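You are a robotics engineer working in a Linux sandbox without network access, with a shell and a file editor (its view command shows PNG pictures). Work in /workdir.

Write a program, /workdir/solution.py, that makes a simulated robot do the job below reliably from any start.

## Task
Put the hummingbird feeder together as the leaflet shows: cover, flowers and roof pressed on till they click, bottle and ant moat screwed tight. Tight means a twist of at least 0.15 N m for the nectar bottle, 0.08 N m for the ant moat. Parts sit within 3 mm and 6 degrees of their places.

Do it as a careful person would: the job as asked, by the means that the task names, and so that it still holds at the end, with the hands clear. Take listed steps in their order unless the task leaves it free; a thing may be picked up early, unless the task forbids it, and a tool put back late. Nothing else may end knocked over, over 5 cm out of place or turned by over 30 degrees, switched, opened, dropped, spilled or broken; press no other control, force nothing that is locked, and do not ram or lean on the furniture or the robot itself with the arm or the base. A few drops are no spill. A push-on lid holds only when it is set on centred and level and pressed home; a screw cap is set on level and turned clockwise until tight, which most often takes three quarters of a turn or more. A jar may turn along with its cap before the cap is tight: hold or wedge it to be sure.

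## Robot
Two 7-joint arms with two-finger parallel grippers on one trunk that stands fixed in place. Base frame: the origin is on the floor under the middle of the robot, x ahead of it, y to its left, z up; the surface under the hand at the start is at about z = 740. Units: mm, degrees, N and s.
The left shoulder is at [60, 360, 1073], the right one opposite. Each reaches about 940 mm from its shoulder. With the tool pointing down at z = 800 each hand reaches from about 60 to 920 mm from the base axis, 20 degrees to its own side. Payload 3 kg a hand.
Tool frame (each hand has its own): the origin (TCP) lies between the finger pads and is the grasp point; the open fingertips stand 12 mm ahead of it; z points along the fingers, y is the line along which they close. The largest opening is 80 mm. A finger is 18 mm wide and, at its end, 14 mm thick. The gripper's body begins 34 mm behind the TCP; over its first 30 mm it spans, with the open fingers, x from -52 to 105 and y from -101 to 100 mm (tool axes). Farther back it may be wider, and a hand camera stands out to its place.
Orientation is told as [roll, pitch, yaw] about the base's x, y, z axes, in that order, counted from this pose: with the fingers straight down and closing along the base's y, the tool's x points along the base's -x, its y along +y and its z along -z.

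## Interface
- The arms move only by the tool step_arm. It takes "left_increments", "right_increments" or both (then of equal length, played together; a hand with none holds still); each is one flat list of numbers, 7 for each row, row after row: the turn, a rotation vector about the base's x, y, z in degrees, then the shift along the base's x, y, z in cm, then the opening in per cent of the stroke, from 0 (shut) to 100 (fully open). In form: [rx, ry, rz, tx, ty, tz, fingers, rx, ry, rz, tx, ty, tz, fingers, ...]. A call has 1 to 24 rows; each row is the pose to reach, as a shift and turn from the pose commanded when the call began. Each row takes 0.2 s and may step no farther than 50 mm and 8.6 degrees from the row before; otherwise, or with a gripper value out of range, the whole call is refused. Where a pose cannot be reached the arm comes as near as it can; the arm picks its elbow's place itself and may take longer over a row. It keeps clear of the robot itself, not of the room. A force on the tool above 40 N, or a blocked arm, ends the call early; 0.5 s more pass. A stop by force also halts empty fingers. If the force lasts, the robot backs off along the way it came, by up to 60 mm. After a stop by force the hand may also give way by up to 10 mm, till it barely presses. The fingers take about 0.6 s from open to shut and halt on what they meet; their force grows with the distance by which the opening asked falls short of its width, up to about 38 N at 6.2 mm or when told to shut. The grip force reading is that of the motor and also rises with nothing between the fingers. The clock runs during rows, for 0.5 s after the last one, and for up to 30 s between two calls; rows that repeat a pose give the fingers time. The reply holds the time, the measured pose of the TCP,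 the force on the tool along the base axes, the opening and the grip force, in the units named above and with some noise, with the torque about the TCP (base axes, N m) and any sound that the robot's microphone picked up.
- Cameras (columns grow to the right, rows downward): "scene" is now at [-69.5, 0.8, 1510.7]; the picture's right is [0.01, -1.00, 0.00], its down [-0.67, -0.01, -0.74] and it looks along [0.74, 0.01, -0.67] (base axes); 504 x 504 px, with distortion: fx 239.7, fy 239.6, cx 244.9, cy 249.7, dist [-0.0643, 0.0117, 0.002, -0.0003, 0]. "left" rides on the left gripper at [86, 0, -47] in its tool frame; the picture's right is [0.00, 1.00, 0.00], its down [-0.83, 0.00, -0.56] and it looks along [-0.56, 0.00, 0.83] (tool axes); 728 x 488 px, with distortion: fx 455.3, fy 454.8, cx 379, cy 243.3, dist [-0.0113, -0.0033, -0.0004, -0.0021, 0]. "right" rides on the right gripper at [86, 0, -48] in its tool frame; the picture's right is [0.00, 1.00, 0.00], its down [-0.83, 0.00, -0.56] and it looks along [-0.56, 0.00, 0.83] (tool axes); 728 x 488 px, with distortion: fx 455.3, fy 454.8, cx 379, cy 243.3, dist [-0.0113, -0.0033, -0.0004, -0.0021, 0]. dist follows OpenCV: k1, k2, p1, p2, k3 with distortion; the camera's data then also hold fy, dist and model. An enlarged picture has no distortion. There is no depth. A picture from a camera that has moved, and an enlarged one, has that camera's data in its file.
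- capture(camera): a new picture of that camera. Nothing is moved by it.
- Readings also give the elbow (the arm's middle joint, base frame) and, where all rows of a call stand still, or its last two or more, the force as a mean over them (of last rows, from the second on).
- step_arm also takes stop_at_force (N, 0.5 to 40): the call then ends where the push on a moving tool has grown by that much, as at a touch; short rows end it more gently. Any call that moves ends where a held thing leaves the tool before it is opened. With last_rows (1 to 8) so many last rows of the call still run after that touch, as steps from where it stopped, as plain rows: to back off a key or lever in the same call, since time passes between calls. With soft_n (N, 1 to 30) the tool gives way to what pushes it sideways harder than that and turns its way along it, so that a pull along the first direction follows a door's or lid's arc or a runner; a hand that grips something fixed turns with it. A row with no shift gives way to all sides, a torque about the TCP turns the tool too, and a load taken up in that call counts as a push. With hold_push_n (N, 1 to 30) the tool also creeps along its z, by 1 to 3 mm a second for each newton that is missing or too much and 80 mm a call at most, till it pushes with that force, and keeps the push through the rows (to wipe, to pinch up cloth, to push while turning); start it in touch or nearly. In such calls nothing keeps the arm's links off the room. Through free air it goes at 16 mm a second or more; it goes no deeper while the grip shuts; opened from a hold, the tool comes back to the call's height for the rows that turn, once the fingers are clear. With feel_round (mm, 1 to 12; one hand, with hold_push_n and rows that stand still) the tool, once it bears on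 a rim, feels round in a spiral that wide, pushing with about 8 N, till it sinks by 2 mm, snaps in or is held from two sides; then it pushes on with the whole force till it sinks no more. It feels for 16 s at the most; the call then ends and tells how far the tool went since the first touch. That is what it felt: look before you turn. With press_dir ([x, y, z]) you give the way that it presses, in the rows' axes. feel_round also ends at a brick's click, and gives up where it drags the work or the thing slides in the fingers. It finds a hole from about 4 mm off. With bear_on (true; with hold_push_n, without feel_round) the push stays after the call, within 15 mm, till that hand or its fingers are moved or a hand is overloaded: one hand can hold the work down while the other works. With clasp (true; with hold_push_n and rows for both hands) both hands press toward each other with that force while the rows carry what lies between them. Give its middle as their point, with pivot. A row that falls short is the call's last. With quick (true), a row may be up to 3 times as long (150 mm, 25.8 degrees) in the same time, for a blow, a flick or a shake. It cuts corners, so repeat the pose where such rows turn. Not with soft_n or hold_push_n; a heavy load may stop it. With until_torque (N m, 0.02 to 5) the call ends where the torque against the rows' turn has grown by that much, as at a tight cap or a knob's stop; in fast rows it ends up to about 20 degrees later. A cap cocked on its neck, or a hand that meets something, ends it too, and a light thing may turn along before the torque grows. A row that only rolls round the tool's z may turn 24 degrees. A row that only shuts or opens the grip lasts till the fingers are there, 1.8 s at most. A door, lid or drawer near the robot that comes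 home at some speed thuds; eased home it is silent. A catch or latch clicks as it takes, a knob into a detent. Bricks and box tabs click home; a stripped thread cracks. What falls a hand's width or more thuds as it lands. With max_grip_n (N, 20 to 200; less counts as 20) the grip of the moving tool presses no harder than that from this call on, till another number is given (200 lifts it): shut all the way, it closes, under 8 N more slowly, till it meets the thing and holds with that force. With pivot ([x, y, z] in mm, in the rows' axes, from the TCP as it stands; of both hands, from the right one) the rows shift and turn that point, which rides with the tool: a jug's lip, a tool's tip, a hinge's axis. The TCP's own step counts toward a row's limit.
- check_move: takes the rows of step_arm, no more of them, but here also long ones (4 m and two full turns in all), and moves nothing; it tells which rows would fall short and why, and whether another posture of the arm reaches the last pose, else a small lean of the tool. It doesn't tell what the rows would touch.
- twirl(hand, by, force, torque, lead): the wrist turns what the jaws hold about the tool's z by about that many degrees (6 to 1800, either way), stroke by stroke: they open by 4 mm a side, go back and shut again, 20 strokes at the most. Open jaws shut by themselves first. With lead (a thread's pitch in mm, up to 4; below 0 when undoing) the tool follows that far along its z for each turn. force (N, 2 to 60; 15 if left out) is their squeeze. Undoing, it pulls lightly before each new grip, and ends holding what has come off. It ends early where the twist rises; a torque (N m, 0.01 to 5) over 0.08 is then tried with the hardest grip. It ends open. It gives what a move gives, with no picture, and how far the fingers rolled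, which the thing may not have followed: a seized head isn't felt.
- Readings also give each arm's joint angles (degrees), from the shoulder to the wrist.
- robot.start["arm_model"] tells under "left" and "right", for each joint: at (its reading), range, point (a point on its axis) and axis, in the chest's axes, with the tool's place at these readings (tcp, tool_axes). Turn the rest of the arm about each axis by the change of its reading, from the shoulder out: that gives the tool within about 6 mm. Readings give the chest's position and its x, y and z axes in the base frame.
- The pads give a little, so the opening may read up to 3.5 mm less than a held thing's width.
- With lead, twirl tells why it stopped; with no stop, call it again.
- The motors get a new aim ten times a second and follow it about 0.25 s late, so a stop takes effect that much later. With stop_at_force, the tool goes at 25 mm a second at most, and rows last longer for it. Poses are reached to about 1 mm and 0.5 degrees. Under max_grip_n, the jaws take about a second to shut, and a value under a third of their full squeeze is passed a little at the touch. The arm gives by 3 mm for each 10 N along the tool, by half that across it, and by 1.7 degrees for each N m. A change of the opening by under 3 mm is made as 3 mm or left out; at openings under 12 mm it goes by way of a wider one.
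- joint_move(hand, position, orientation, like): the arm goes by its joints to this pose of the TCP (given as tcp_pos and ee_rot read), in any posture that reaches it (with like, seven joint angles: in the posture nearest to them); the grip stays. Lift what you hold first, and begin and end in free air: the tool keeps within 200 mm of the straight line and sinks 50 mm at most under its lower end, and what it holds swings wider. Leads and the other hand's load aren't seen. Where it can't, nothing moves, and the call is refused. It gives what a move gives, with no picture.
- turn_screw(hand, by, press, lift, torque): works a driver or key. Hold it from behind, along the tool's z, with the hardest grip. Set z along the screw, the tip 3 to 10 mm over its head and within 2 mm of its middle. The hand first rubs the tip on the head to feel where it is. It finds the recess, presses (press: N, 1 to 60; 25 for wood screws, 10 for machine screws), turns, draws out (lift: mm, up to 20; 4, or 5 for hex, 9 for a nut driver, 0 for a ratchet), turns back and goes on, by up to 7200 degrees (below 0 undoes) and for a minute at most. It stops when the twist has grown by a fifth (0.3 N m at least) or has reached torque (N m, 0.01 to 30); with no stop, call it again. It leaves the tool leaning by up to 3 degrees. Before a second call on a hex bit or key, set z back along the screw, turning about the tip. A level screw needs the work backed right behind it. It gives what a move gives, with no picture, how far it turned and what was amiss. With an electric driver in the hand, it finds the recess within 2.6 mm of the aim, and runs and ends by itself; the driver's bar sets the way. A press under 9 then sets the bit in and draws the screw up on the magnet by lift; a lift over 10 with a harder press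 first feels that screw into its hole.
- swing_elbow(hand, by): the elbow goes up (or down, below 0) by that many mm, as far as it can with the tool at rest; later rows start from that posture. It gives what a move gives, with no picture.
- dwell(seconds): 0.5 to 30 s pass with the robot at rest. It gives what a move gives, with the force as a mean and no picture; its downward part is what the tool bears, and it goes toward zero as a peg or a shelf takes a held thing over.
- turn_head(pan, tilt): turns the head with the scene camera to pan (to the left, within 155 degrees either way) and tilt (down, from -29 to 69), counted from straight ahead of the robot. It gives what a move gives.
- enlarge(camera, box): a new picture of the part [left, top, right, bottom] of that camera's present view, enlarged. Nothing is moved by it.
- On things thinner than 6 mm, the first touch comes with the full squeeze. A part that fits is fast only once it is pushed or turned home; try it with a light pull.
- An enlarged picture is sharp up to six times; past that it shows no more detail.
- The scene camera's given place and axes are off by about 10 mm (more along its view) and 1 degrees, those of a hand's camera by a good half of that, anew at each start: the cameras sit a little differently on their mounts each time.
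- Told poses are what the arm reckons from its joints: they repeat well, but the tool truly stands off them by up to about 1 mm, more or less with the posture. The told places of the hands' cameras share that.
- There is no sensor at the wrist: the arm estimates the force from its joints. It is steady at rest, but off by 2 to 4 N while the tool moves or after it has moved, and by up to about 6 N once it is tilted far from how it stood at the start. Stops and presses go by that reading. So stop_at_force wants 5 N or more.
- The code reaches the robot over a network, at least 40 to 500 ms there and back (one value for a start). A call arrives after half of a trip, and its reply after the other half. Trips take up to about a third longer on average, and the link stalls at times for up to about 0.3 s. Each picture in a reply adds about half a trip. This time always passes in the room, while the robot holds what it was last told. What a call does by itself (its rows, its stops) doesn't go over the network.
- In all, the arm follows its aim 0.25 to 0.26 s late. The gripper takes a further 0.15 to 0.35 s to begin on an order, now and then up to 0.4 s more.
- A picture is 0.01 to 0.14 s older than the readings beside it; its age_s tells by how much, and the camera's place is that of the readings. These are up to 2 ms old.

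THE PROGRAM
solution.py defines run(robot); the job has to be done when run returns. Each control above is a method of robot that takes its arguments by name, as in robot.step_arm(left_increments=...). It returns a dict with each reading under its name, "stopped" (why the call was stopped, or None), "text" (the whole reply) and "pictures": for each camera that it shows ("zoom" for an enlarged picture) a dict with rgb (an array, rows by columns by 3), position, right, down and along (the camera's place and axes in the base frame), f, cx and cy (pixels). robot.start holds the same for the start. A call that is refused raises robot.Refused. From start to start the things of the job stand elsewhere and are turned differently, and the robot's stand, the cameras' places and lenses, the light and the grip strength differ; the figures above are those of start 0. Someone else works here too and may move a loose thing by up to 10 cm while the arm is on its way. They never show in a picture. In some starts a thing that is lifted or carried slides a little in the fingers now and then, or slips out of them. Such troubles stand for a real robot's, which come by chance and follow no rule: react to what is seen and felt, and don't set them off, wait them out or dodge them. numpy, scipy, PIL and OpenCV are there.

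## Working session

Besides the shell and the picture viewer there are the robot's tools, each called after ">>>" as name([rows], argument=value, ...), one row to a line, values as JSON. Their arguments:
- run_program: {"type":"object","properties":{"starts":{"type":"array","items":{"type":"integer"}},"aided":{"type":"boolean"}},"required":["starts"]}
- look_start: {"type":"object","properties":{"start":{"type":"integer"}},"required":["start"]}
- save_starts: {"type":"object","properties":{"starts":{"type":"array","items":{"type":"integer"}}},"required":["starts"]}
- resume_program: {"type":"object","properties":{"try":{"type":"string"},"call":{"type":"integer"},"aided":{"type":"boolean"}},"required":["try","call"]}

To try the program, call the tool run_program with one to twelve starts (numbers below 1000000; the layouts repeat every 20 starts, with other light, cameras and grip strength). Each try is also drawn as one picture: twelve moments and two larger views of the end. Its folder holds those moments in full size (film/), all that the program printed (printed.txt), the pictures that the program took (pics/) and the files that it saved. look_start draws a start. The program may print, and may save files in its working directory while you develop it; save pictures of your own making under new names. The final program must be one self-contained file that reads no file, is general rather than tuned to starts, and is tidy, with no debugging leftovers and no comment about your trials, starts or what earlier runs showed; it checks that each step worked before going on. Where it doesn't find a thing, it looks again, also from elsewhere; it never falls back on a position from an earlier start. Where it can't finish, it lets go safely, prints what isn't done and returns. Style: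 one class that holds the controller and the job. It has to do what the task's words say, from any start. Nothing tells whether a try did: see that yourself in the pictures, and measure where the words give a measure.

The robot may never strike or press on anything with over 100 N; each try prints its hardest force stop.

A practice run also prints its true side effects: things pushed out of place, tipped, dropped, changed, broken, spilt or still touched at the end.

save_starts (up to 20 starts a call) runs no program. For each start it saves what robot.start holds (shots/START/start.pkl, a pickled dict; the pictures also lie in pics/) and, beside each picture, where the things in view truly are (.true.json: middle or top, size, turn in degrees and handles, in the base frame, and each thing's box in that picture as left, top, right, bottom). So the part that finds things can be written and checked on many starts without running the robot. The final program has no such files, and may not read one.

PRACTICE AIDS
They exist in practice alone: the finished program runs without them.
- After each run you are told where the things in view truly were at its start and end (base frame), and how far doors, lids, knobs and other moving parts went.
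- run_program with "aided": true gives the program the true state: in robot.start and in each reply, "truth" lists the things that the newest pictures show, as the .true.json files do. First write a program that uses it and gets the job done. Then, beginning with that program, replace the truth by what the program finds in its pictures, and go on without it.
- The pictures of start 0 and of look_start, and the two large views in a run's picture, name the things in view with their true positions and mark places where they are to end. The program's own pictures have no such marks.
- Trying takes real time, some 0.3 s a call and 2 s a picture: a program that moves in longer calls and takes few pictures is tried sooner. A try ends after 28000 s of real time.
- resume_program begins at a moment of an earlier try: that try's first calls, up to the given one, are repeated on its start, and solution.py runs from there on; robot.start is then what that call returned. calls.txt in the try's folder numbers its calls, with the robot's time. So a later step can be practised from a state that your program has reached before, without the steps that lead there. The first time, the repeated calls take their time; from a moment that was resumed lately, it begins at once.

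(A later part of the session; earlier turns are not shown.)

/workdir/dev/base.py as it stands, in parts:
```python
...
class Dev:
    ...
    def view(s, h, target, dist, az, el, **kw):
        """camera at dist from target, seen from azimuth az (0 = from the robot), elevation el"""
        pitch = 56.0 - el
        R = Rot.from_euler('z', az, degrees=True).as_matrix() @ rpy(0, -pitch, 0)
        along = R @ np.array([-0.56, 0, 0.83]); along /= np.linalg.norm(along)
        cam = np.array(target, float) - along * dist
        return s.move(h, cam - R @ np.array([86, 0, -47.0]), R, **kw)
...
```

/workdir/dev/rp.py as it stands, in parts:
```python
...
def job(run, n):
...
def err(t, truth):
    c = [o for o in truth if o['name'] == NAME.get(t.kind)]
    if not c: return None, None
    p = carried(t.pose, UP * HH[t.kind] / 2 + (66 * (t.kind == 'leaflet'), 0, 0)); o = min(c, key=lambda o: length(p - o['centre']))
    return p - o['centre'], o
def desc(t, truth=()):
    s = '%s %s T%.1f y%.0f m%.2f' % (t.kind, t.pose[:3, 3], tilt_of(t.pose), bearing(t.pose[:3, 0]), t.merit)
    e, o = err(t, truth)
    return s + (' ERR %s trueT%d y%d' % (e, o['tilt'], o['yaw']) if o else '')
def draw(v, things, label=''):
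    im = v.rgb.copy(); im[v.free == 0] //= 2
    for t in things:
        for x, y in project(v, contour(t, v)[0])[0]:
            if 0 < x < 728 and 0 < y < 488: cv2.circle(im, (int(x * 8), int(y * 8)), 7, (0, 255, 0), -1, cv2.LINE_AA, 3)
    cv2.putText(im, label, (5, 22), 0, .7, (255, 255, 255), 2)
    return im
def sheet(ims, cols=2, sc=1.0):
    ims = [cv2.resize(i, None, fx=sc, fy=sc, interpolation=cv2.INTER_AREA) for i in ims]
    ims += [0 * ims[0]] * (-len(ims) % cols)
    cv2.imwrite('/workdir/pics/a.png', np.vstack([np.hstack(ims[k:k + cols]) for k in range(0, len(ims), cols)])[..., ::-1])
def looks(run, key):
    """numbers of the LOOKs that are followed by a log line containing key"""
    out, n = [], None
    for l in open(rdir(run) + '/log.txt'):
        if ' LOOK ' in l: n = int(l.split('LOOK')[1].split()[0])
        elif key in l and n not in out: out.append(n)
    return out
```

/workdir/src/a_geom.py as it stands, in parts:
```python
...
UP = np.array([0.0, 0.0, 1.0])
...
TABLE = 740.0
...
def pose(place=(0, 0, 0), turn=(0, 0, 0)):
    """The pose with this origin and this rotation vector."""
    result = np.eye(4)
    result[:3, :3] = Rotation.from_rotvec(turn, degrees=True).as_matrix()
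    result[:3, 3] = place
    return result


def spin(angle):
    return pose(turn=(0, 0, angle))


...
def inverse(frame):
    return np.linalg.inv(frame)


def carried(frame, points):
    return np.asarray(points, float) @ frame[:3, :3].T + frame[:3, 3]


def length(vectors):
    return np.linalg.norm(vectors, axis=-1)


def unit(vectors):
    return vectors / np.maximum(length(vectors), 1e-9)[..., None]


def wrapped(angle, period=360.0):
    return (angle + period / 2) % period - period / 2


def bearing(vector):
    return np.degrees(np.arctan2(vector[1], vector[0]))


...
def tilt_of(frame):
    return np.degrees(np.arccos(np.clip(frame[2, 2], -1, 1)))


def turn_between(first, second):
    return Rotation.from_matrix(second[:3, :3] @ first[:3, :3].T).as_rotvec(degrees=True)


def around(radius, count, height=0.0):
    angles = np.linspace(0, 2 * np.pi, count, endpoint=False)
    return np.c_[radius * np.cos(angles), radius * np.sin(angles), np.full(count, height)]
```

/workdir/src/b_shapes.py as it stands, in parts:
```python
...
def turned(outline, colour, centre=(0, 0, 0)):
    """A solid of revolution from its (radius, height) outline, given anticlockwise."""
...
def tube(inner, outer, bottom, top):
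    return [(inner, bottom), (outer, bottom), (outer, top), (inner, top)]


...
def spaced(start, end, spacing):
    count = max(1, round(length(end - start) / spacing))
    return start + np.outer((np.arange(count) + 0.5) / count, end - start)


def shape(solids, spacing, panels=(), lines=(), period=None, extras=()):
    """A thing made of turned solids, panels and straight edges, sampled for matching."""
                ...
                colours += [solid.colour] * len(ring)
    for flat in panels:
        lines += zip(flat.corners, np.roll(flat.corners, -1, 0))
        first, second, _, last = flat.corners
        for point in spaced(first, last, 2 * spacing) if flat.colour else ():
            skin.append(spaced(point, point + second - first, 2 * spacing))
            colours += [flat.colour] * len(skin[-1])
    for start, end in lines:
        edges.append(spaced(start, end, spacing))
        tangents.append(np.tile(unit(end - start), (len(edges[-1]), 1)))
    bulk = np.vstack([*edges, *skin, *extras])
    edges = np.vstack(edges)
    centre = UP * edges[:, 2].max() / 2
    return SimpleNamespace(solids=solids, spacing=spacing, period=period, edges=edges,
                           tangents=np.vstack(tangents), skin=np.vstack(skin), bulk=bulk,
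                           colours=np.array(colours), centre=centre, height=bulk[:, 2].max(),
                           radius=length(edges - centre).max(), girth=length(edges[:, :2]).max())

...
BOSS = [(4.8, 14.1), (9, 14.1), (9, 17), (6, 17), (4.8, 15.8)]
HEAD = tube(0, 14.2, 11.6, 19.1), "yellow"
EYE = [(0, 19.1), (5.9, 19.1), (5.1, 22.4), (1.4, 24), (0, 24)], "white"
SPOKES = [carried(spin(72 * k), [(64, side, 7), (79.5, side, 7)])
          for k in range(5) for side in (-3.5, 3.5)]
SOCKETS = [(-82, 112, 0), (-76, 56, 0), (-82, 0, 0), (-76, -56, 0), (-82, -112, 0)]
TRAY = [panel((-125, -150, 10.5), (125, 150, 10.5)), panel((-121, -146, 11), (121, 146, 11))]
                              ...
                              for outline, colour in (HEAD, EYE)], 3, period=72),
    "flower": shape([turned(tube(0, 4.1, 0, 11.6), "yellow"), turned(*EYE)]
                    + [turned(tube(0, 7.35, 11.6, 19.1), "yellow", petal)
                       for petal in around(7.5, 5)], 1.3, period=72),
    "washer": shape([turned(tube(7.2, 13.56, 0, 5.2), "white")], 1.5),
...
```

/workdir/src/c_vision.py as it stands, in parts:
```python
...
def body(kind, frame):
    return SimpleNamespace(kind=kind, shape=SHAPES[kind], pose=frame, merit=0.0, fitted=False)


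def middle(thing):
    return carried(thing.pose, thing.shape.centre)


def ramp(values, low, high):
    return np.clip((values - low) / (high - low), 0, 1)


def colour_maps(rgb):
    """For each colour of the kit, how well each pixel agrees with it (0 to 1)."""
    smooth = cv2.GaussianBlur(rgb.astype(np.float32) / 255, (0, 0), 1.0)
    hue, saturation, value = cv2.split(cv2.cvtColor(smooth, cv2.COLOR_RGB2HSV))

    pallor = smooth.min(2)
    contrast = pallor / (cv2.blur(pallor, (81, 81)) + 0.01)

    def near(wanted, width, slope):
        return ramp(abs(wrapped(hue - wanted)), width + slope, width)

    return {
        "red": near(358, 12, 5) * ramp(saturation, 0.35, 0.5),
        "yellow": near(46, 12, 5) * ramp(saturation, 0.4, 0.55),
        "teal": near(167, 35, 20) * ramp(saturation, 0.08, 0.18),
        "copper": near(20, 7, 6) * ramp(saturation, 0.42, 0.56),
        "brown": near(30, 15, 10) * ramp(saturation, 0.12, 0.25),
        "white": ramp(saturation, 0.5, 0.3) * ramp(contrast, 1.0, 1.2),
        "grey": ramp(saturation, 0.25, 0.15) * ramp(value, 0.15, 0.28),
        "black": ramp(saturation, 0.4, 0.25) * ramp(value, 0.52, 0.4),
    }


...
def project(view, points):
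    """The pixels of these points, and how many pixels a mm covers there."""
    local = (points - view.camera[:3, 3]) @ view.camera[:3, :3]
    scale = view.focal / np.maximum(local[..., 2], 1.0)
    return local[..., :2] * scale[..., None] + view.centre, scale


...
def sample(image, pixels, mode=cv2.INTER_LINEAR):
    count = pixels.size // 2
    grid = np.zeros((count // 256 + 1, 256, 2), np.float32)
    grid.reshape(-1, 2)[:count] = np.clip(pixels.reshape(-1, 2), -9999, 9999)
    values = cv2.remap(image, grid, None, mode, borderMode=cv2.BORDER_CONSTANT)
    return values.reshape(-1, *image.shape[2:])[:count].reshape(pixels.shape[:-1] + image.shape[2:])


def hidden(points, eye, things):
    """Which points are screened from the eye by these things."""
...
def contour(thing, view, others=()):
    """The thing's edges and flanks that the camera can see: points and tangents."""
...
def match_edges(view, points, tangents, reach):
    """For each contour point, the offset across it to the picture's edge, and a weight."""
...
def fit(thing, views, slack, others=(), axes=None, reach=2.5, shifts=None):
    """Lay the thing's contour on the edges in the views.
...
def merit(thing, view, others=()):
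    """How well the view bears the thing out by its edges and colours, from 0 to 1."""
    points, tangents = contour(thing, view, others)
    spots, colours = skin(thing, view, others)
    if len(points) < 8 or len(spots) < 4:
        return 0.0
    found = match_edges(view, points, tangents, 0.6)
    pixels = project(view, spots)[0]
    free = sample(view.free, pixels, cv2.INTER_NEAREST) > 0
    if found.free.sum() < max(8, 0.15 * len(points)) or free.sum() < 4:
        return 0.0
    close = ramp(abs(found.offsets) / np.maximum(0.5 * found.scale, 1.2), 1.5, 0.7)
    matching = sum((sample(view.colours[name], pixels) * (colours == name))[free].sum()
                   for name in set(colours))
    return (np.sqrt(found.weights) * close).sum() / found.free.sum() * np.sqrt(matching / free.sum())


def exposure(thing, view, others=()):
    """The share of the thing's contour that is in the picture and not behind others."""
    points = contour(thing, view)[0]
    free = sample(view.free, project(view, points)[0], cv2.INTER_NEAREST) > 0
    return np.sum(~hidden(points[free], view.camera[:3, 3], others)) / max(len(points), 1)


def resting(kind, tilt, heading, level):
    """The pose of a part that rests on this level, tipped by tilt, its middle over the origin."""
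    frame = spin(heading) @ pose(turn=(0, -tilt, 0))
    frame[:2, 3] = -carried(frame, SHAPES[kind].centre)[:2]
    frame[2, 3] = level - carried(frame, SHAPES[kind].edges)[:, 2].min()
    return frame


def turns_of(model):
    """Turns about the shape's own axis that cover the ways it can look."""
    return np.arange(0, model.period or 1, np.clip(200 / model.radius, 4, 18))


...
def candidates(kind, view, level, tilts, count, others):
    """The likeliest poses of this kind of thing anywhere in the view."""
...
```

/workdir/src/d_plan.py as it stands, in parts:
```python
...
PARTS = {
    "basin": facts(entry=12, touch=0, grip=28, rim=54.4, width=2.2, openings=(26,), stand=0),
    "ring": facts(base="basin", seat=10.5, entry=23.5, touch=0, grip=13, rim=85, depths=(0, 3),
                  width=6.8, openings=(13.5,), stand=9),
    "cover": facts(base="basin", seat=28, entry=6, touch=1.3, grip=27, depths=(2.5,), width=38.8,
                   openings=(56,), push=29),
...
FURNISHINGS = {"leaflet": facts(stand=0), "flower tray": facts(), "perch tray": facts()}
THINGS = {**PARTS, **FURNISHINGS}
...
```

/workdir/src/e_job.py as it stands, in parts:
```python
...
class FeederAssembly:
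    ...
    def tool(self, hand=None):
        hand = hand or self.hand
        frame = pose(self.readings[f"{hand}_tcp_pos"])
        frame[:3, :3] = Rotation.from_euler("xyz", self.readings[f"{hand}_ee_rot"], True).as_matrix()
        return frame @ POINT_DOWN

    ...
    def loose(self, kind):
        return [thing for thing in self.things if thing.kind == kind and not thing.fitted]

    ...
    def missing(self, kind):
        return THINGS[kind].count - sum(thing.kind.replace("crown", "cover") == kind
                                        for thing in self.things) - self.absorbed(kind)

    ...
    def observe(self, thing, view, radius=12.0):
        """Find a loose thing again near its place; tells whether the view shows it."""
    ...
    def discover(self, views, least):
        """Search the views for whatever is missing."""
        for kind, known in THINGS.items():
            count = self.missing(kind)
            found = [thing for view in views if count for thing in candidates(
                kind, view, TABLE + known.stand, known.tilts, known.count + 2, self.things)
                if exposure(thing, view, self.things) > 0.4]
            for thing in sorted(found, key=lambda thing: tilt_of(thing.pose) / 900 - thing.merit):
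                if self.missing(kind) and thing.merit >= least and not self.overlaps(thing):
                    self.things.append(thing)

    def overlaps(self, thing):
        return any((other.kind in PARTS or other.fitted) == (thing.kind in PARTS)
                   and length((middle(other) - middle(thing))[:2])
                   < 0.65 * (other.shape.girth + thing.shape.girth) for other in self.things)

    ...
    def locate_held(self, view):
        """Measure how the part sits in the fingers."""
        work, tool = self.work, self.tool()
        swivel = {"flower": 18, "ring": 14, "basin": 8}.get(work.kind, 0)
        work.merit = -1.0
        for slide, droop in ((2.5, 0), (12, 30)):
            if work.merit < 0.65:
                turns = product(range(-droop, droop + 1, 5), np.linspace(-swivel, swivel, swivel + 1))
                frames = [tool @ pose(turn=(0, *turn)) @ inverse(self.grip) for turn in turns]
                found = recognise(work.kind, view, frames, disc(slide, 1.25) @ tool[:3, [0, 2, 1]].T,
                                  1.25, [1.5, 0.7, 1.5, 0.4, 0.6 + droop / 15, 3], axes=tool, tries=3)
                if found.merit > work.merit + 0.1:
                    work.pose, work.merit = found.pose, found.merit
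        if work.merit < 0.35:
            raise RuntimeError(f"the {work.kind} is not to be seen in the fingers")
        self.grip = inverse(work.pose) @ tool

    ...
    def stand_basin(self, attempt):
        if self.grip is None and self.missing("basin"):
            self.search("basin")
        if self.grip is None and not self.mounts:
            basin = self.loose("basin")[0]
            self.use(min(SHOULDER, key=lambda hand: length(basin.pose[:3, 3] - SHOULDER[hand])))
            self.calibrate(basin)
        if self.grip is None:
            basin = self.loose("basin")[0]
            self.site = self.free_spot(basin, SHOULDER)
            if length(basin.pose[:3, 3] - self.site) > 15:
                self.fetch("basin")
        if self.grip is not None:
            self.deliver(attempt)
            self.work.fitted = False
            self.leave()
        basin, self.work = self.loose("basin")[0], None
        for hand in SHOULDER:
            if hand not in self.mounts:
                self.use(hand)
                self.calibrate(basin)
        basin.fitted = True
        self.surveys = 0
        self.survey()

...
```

View /workdir/pics/a.png

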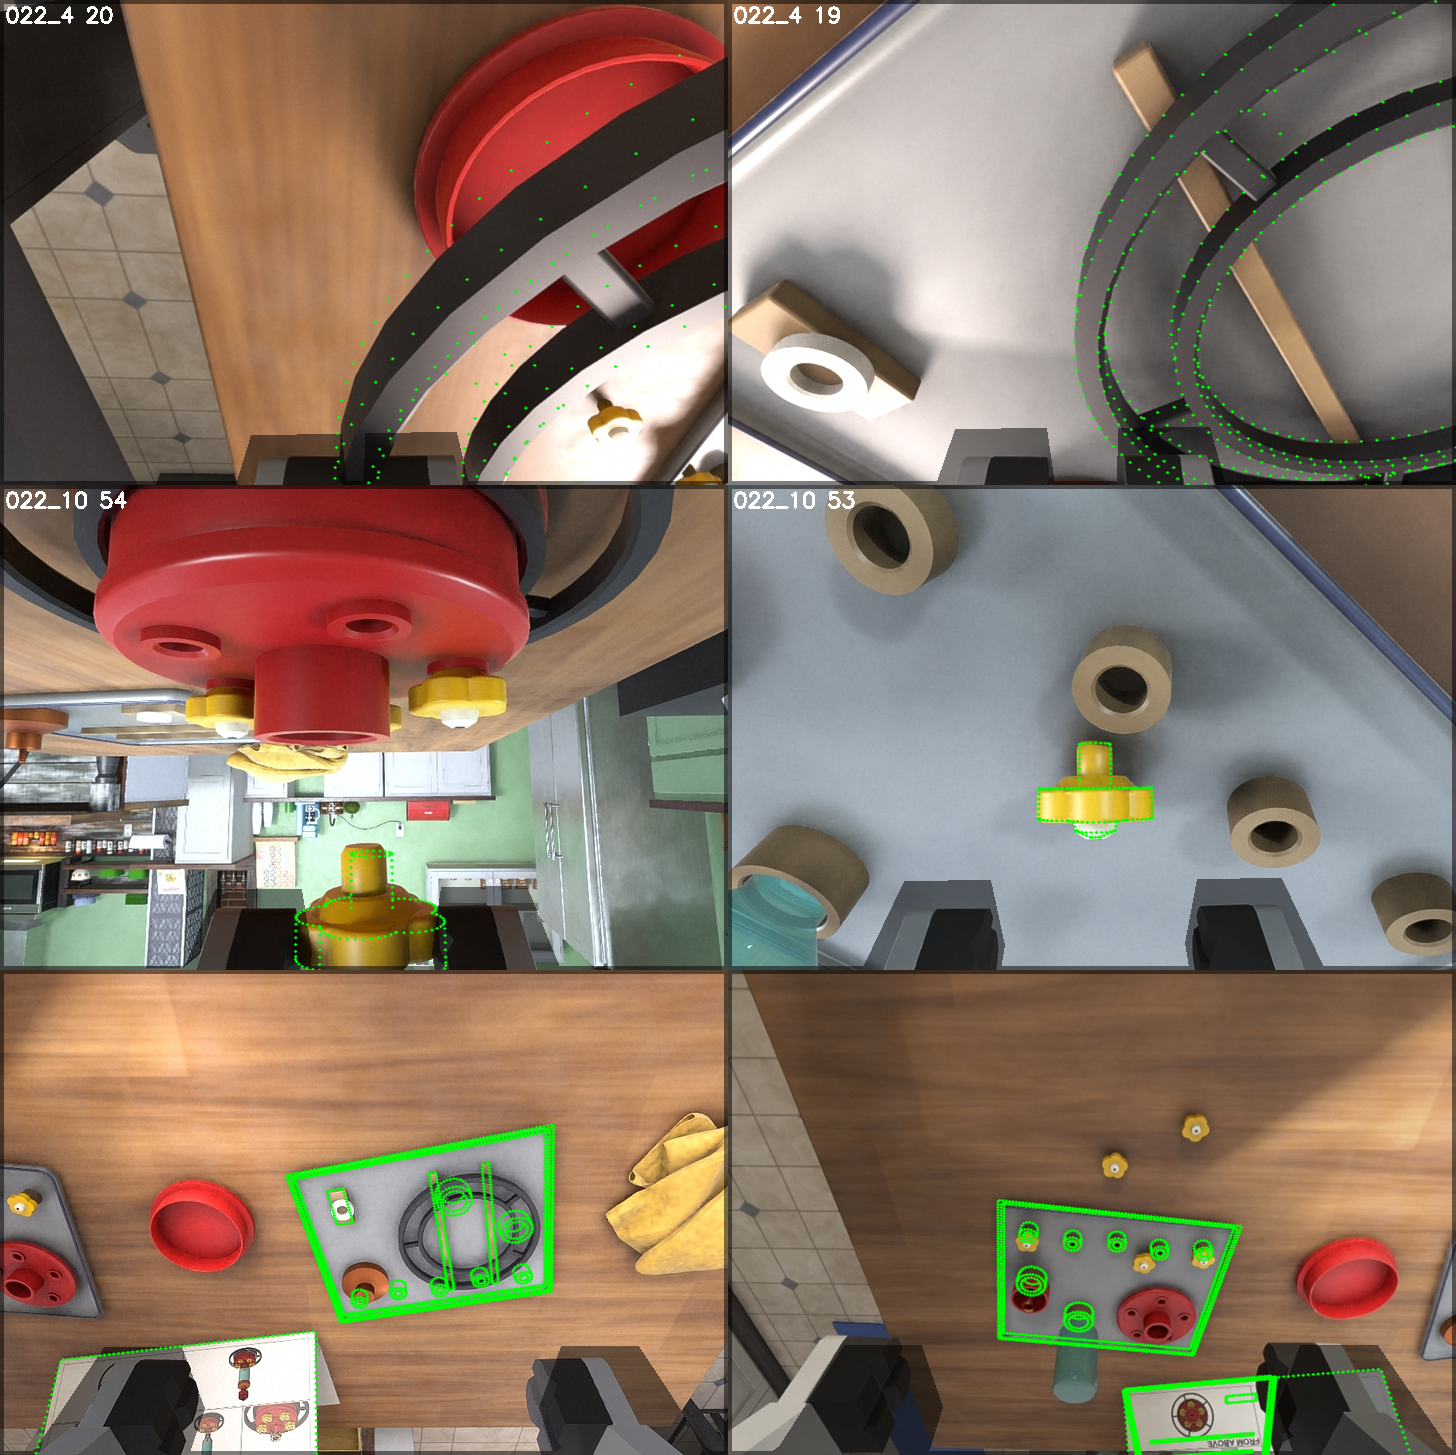

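```bash
cd /workdir && cat > /tmp/t.py <<'E'
exec(open('/workdir/dev/rp.py').read())
ims=[]
for run in ('020_17','020_0','021_17','021_0','021_4','022_0','022_4','022_10'):
    n=looks(run,'held ring') or looks(run,'ring is not to be seen in')
    j,v=job(run,n[0]); w=j.work; tool=j.tool()
    e,o=err(w,v.truth)
    # pose from truth
    t=body('ring',pose(np.array(o['centre'])-5.5*UP)@spin(o['yaw']))
    t.merit=merit(t,v); d0=desc(t,v.truth)
    fit(t,[v],[1.5,1.5,1.5,1,1,2],reach=2); t.merit=merit(t,v)
    print(run,'nominal',carried(inverse(tool),middle(w)),'true',carried(inverse(tool),o['centre']),'fit',carried(inverse(tool),middle(t)),'m%.2f'%t.merit,'T%.1f'%tilt_of(t.pose), 'gripang %.0f'%wrapped(bearing(carried(inverse(t.pose),tool[:3,3])),72),j.readings)
    ims.append(draw(v,[t],run))
sheet(ims[2:],2,1)
E
python3 /tmp/t.py
```

```text
020_17 nominal [ 1.  84.1 10.4] true [-4.  83.6 11.1] fit [-4.5 84.3 11. ] m0.78 T0.9 gripang -31 {'left_grip_width': 5.2}
020_0 nominal [ 0.3 84.1 10.8] true [-3.9 83.7 12.1] fit [-3.9 84.4 11.7] m0.83 T0.6 gripang 23 {'left_grip_width': 5.6}
021_17 nominal [-0.5 84.1 10.9] true [-4.3 84.1 12.4] fit [-4.1 84.4 11.8] m0.79 T0.6 gripang -32 {'left_grip_width': 5.3}
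021_0 nominal [ 0.4 84.1 10.3] true [-2.2 83.8 11.6] fit [-1.9 84.1 11.2] m0.84 T0.6 gripang 26 {'left_grip_width': 4.8}
021_4 nominal [-0.2 84.1 10.7] true [ 0.2 84.3 13.1] fit [ 1.1 83.9 11.2] m0.00 T0.5 gripang -36 {'left_grip_width': 6.0}
022_0 nominal [-0.5 84.1 11.3] true [ 4.9 83.4 12.3] fit [ 4.5 84.2 12.1] m0.82 T0.8 gripang 30 {'left_grip_width': 4.8}
022_4 nominal [-0.3 84.  11.4] true [-4.2 84.1 12.6] fit [-3.9 84.4 12.1] m0.00 T0.3 gripang -30 {'left_grip_width': 5.2}
022_10 nominal [-0.2 84.1  9.7] true [-2.8 84.1 11.3] fit [-2.1 83.8 11.2] m0.82 T0.4 gripang 26 {'left_grip_width': 4.6}
```

View /workdir/pics/a.png

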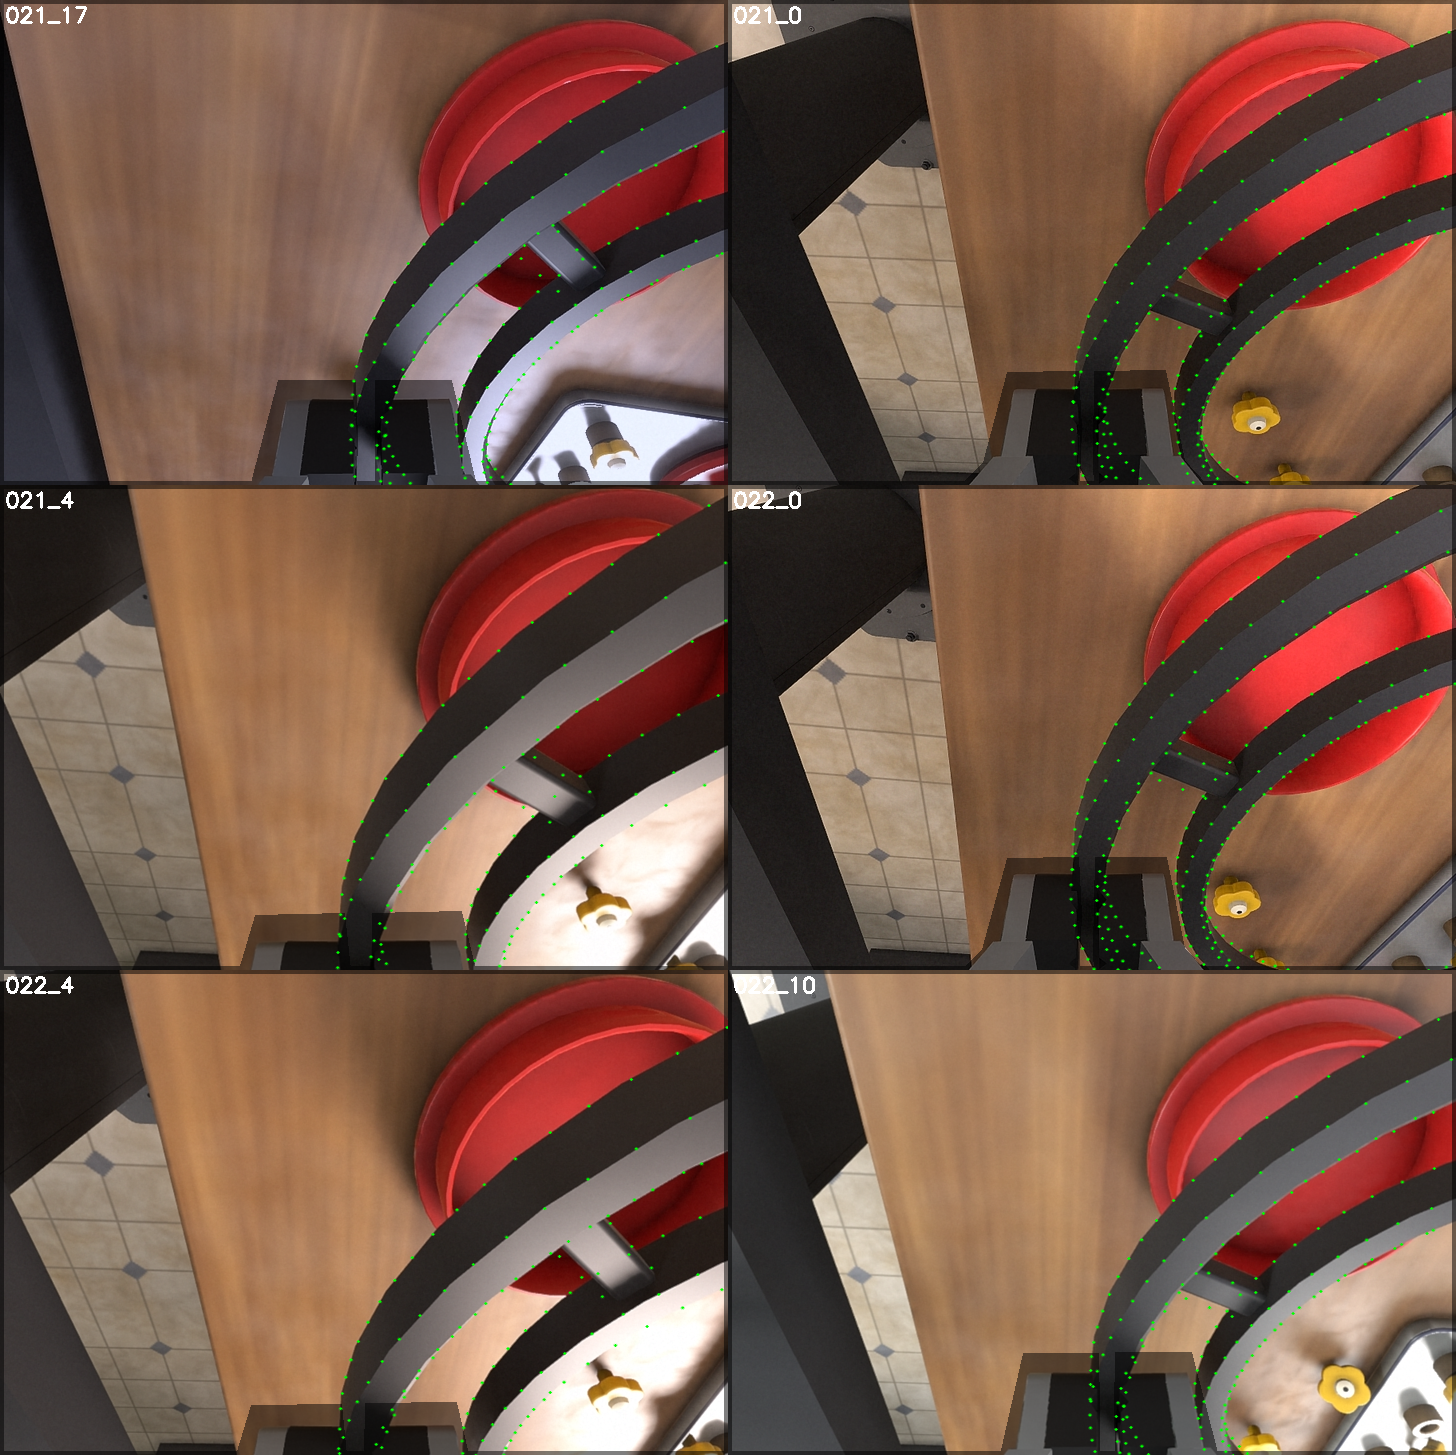

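```bash
cd /workdir && cat > /tmp/t.py <<'E'
exec(open('/workdir/dev/rp.py').read())
# spoke edges: scan the line's angle offset for heights
data=[]
for run in ('020_17','020_0','021_17','021_0','021_4','022_0','022_4','022_10'):
    n=(looks(run,'held ring') or looks(run,'ring is not to be seen in'))[0]
    for m in (n-2,n-1,n):
        j,v=job(run,m); o=[o for o in v.truth if o['name']=='perch ring'][0]
        t=body('ring',pose(np.array(o['centre'])-5.0*UP)@spin(o['yaw'])); y0=o['yaw']
        fit(t,[v],[1.5,1.5,1.5,1,1,0.01],reach=2); data.append((t,v))
for z in (0,2,3,4,5,6,7,8):
    row=[]
    for y in np.arange(-6,6.1,0.5):
        s=0;c=0
        for t,v in data:
            for k in range(5):
                p=carried(t.pose@spin(72*k),np.linspace((66,y,z),(78,y,z),8)); tg=np.tile(unit(p[1]-p[0]),(8,1))
                ok=~hidden(p,v.camera[:3,3],[t]); f=match_edges(v,p,tg,0.3)
                s+=(f.weights*ok*np.exp(-(f.offsets/np.maximum(1,.35*f.scale))**2)).sum(); c+=(f.free*ok).sum()
        row.append(100*s/c)
    print(z,np.round(row).astype(int))
j,v=job('022_10',53); f=min(j.loose('flower'),key=lambda t:length(t.pose[:2,3]-(600,-122))); j.observe(f,v); print(desc(f,v.truth))
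x,y=project(v,middle(f))[0].astype(int); im=cv2.resize(v.rgb[y-70:y+70,x-90:x+90],None,fx=6,fy=6,interpolation=cv2.INTER_CUBIC)
side=unit(np.cross(f.pose[:3,2],v.camera[:3,3]-middle(f)))
for z in range(0,25,2):
    for r in range(-14,15,2):
        p=(project(v,f.pose[:3,3]+z*f.pose[:3,2]+r*side)[0]-(x-90,y-70)+.5)*6
        cv2.circle(im,(int(p[0]),int(p[1])),3 if z%10==0 or r==0 else 2,(255,0,0) if z%10==0 or r==0 else (0,0,255),-1)
sheet([im],1)
E
python3 /tmp/t.py
```

```text
0 [19 19 17 14 13 35 45 48 37 34 23 26 27 26 25 19 26 25 32 26 28 19 23 25 30]
2 [16 22 27 37 39 37 25 35 35 34 28 32 29 28 16 11 17 26 36 38 27 26 30 26 19]
3 [20 22 33 37 32 27 26 43 47 34 31 26 20 16 16 13 19 24 30 38 32 33 25 20 15]
4 [21 27 27 27 26 29 41 58 46 33 25 19 10  9  7 13 23 34 38 40 30 24 19 14 11]
5 [26 25 19 19 25 43 69 60 42 25 16  7  4  3  4 13 31 58 48 33 19 16 13 14 12]
6 [22 16 17 21 36 66 67 50 34 13  5  2  2  2  6 27 54 56 36 20 13 11 13 11 12]
7 [14 19 27 35 50 64 46 39 22  9  3  2  3  9 23 41 47 40 23 15 14 13 11 14 12]
8 [19 29 35 39 44 47 33 27 15  6  8  7 11 21 28 36 36 28 18 15 14 15 14 12 13]
flower [ 599.3 -122.2  748.1] T49.2 y-122 m0.79 ERR [0.5 0.4 0.9] trueT49 y-43
```

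View /workdir/pics/a.png

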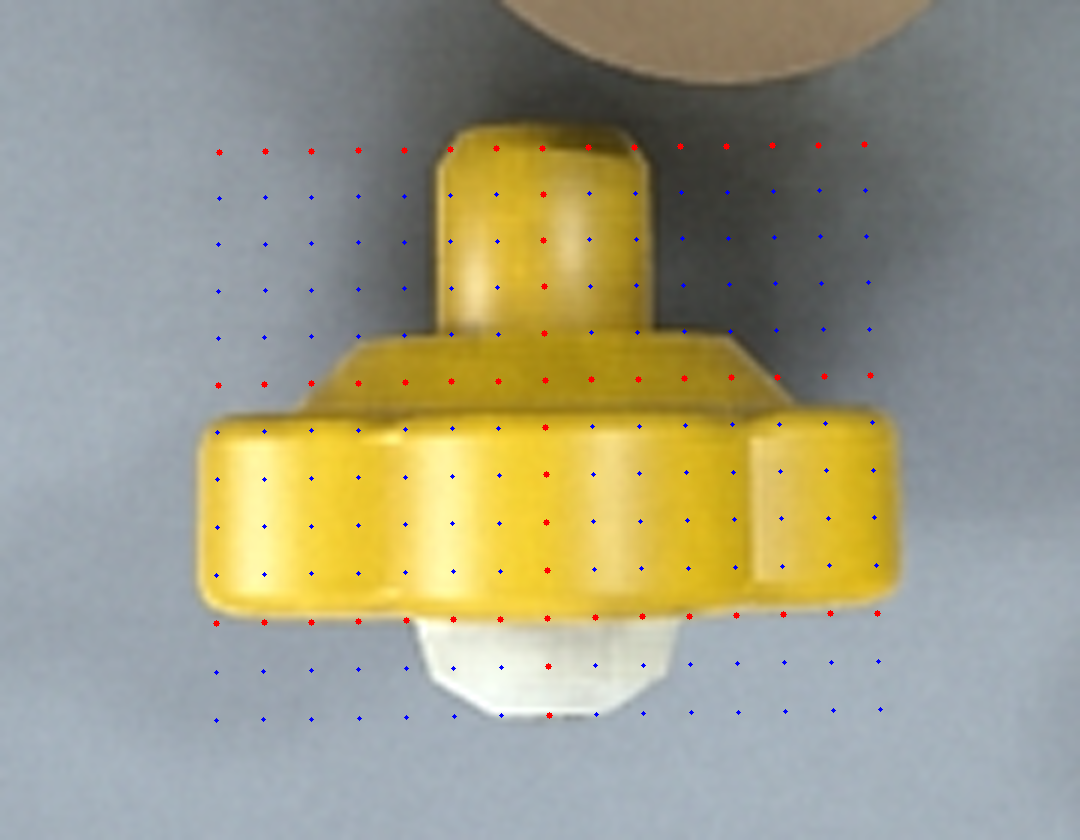

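```bash
cd /workdir && cat > dev/sub.py <<'E'
def sub(p, pairs):
    s=open('/workdir/'+p).read()
    for a,b in pairs:
        assert s.count(a)==1,(p,a,s.count(a))
        s=s.replace(a,b)
    open('/workdir/'+p,'w').write(s)
E
python3 - <<'E'
exec(open('/workdir/dev/sub.py').read())
sub('src/b_shapes.py',[
('''        edges.append(spaced(start, end, spacing))
''','''        edges.append(spaced(start, end, min(spacing, length(end - start) / 10)))
'''),
('''HEAD = tube(0, 14.2, 11.6, 19.1), "yellow"
EYE = [(0, 19.1), (5.9, 19.1), (5.1, 22.4), (1.4, 24), (0, 24)], "white"
SPOKES = [carried(spin(72 * k), [(64, side, 7), (79.5, side, 7)])
          for k in range(5) for side in (-3.5, 3.5)]
''','''STEM = [(0, 0), (3.3, 0), (4.5, 1.2), (4.5, 9), (7.8, 9), (10.4, 12), (0, 12)], "yellow"
HEAD = tube(0, 14.2, 12, 19.7), "yellow"
EYE = [(0, 19.7), (5.6, 19.7), (4.9, 22.4), (1.9, 24), (0, 24)], "white"
SPOKES = [carried(spin(72 * k), [(64, side, 5.5), (79.5, side, 5.5)])
          for k in range(5) for side in (-2.8, 2.8)]
'''),
('''    "flower": shape([turned(tube(0, 4.1, 0, 11.6), "yellow"), turned(*EYE)]
                    + [turned(tube(0, 7.35, 11.6, 19.1), "yellow", petal)
''','''    "flower": shape([turned(*STEM), turned(*EYE)]
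                    + [turned(tube(0, 7.35, 12, 19.7), "yellow", petal)
'''),
])
sub('src/c_vision.py',[
('ramp(value, 0.52, 0.4)','ramp(value, 0.75, 0.4)'),
('''    if found.free.sum() < max(8, 0.15 * len(points)) or free.sum() < 4:
        return 0.0
''',''),
('''    return (np.sqrt(found.weights) * close).sum() / found.free.sum() * np.sqrt(matching / free.sum())
''','''    borne_out = (np.sqrt(found.weights) * close).sum() / (found.free.sum() + 0.02 * len(points) + 3)
    return borne_out * np.sqrt(matching / (free.sum() + 1))
'''),
('''def resting(kind,''','''def distinct(thing, view, others):
    """Whether the thing is neither mostly behind others nor a mere patch of something yellow."""
    halo = project(view, middle(thing) + around(1.7 * thing.shape.radius, 24))[0]
    return (exposure(thing, view, others) > 0.4 * exposure(thing, view)
            and sample(view.colours["yellow"], halo).mean() < 0.6)


def resting(kind,'''),
])
sub('src/e_job.py',[
('''        for kind, known in THINGS.items():
            count = self.missing(kind)
            found = [thing for view in views if count for thing in candidates(
                kind, view, TABLE + known.stand, known.tilts, known.count + 2, self.things)
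                if exposure(thing, view, self.things) > 0.4]
            for thing in sorted(found, key=lambda thing: tilt_of(thing.pose) / 900 - thing.merit):
                if self.missing(kind) and thing.merit >= least and not self.overlaps(thing):
                    self.things.append(thing)
''','''        for group in (PARTS, FURNISHINGS):
            found = [thing for (kind, known), view in product(group.items(), views) if self.missing(kind)
                     for thing in candidates(kind, view, TABLE + known.stand, known.tilts,
                                             known.count + 2, self.things)
                     if thing.merit >= least and distinct(thing, view, self.things)]
            for thing in sorted(found, key=lambda thing: tilt_of(thing.pose) / 900 - thing.merit):
                if self.missing(thing.kind) and not self.overlaps(thing):
                    self.things.append(thing)
'''),
('''        swivel = {"flower": 18, "ring": 14, "basin": 8}.get(work.kind, 0)
        work.merit = -1.0
        for slide, droop in ((2.5, 0), (12, 30)):
            if work.merit < 0.65:
                turns = product(range(-droop, droop + 1, 5), np.linspace(-swivel, swivel, swivel + 1))
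                frames = [tool @ pose(turn=(0, *turn)) @ inverse(self.grip) for turn in turns]
''','''        swivels = np.linspace(-8, 8, 9) if PARTS[work.kind].rim else [0]
        spins = turns_of(work.shape) if work.kind == "flower" else [0]
        work.merit = -1.0
        for slide, droop in ((2.5, 0), (12, 30)):
            if work.merit < 0.62:
                frames = [tool @ pose(turn=(0, pitch, swivel)) @ inverse(self.grip) @ spin(turn) for
                          pitch, swivel, turn in product(range(-droop, droop + 1, 5), swivels, spins)]
'''),
('''        basin.fitted = True
        self.surveys = 0
''','''        basin.fitted = True
        self.things, self.surveys = [basin], 0
'''),
])
E
cat > dev/t_held.py <<'E'
exec(open('/workdir/dev/rp.py').read())
for run in sys.argv[1:]:
    for n in looks(run,' held ')+looks(run,'is not to be seen in'):
        j,v=job(run,n)
        if j.grip is None: continue
        g=j.grip; t0=time.time()
        try: j.locate_held(v)
        except RuntimeError as e: print(e)
        e,o=err(j.work,v.truth)
        print(run,n,j.work.kind,'m%.2f'%j.work.merit,'ERR',e,'T%.1f/%d'%(tilt_of(j.work.pose),o['tilt'] if o else -1),'chg',(g@inverse(j.grip))[:3,3],turn_between(np.eye(4),g@inverse(j.grip)),'%.1fs'%(time.time()-t0))
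E
python3 dev/t_held.py 020_17 021_0 021_4 022_4 022_10 022_0 | awk '!($1==p && $3==k && c++>0){print} {if(!($1==p&&$3==k))c=0; p=$1;k=$3}'; python3 dev/t_held.py 022_10 | tail -8
```

```text
020_17 13 basin m0.63 ERR [ 0.5 -2.3 -1.7] T0.5/0 chg [ 1.4  2.2 -1.5] [0.4 0.1 3.9] 0.2s
020_17 23 ring m0.70 ERR [ 0.8 -0.4  0.2] T0.7/1 chg [ 0.2 -5.6 -0.6] [-0.   0.4 -3.8] 0.3s
020_17 27 cover m0.81 ERR [-0.   0.8  0.4] T0.1/0 chg [ 0.5 -0.3 -0.4] [ 0.1 -0.   0.2] 0.1s
021_0 10 basin m0.65 ERR [ 0.2  0.3 -0.3] T0.5/0 chg [-0.3  0.  -0.9] [-0.   0.5  1.4] 0.2s
021_0 20 ring m0.77 ERR [0.3 0.3 0.4] T0.5/1 chg [-0.4 -2.3 -0.9] [-0.1  0.3 -0.5] 0.3s
021_0 24 cover m0.89 ERR [ 0.3 -2.9  0.6] T0.3/0 chg [-0.3 -0.1 -0.4] [0.  0.1 0.1] 0.1s
021_0 28 flower m0.70 ERR [-0.7 -2.4  0.1] T1.6/0 chg [ 0.2 -1.2  0.1] [-1.2  1.  -0.8] 0.1s
021_0 29 flower m0.72 ERR [-1.3 -1.4  0.2] T0.5/1 chg [-0.2 -0.8  0.3] [-0.2  0.3 -1.2] 0.1s
021_4 10 basin m0.67 ERR [-0.9 -1.5  2.7] T2.6/0 chg [1.1 2.  1.5] [ 2.4 -0.5 -0.9] 0.2s
021_4 20 ring m0.62 ERR [-0.4  0.9  1.8] T0.5/0 chg [-0.2  1.4 -0.5] [ 0.2 -0.3  1.7] 2.1s
021_4 21 ring m0.67 ERR [-1.   0.7  1.2] T8.3/8 chg [ 0.  15.2  8.9] [ 8.3 -1.1  1.1] 2.2s
022_4 10 basin m0.62 ERR [ 0.6 -1.2  1.2] T1.5/0 chg [0.5 2.4 0.8] [ 1.5 -0.4  1. ] 0.2s
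022_4 20 ring m0.53 ERR [0.2 0.4 0.6] T0.3/0 chg [-0.2 -3.5 -0.6] [ 0.   0.1 -2.6] 2.0s
022_4 21 ring m0.51 ERR [0.4 0.7 0.1] T0.5/1 chg [-0.1 -3.7 -0.9] [ 0.   0.5 -3.5] 2.1s
022_10 10 basin m0.67 ERR [-0.6 -1.5 -1.3] T1.8/1 chg [ 1.1  1.6 -0.9] [1.4 0.  1.6] 0.2s
022_10 20 ring m0.77 ERR [-0.2  0.8  0.1] T0.2/0 chg [-0.5 -1.7 -1.4] [-0.3  0.2 -0.1] 0.3s
022_10 24 cover m0.81 ERR [-0.8  1.4  0.9] T0.4/0 chg [ 0.5  0.3 -0.4] [-0.3  0.1  0.1] 0.1s
022_10 28 flower m0.78 ERR [0.4 0.2 0.8] T1.4/0 chg [0.3 1.6 0.4] [ 1.1 -0.5 69.6] 0.1s
022_10 33 flower m0.68 ERR [-1.1  1.1  1. ] T2.0/0 chg [ 2.1 -0.8  0.8] [-0.5 -1.8 -0. ] 0.1s
022_0 10 basin m0.65 ERR [0.6 0.2 0.2] T0.4/0 chg [-0.5 -0.5 -0.8] [ 0.1  0.  -3.5] 0.2s
022_0 20 ring m0.74 ERR [ 0.8 -0.3  0.3] T0.7/1 chg [-0.   4.9 -0.7] [-0.1  0.5  4.9] 0.3s
022_10 54 flower m0.56 ERR [ 0.5 -2.1 -1.1] T1.6/2 chg [ 2.3  0.8 -2.1] [ 1.5 -0.7 48.7] 1.0s
022_10 55 flower m0.59 ERR [0.6 5.8 1.6] T2.6/17 chg [ 5.9 -3.4 -1.2] [-2.6 -1.2 21.9] 1.0s
022_10 56 flower m0.61 ERR [-1.5 -1.   1.6] T1.1/17 chg [ 5.8 -3.5 -0.7] [-0.9  0.3 -1.1] 1.1s
022_10 57 flower m0.63 ERR [ 1.6 -2.2  2.5] T1.8/17 chg [ 6.8 -1.  -0.5] [ 1.8 -0.5  2.8] 0.1s
022_10 58 flower m0.58 ERR [-0.4 -2.2  2.3] T1.1/17 chg [ 5.4 -2.6 -0.4] [-0.6  0.7 58. ] 1.1s
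022_10 59 flower m0.62 ERR [-1.2 -0.8  2.2] T0.7/17 chg [ 5.9 -2.9 -0.5] [ 0.6 -0.2  1.4] 1.0s
022_10 60 flower m0.60 ERR [-2.  -1.7  1.9] T0.5/17 chg [ 7.7 -3.8 -0.6] [0.4 0.1 1.7] 1.1s
022_10 61 flower m0.64 ERR [  2.6 -10.    2.2] T1.4/17 chg [12.3 -5.  -1. ] [-0.8  1.2 45.6] 0.1s
```

```bash
cd /workdir && cat > /tmp/t.py <<'E'
exec(open('/workdir/dev/rp.py').read())
ims=[]
for run,n in (('022_10',54),('022_10',56),('022_10',28),('021_0',28)):
    j,v=job(run,n); j.locate_held(v); t=j.work
    x,y=project(v,middle(t))[0].astype(int); y=min(y,485-90)
    im=cv2.resize(v.rgb[y-90:y+90,x-120:x+120]*(1+v.free[y-90:y+90,x-120:x+120,None].astype(int))/2,None,fx=3,fy=3,interpolation=cv2.INTER_CUBIC).clip(0,255).astype(np.uint8)
    for p in (project(v,contour(t,v)[0])[0]-(x-120,y-90)+.5)*3: cv2.circle(im,(int(p[0]),int(p[1])),2,(0,255,0),-1)
    ims.append(im)
sheet(ims)
E
python3 /tmp/t.py
```

```text
(no output)
```

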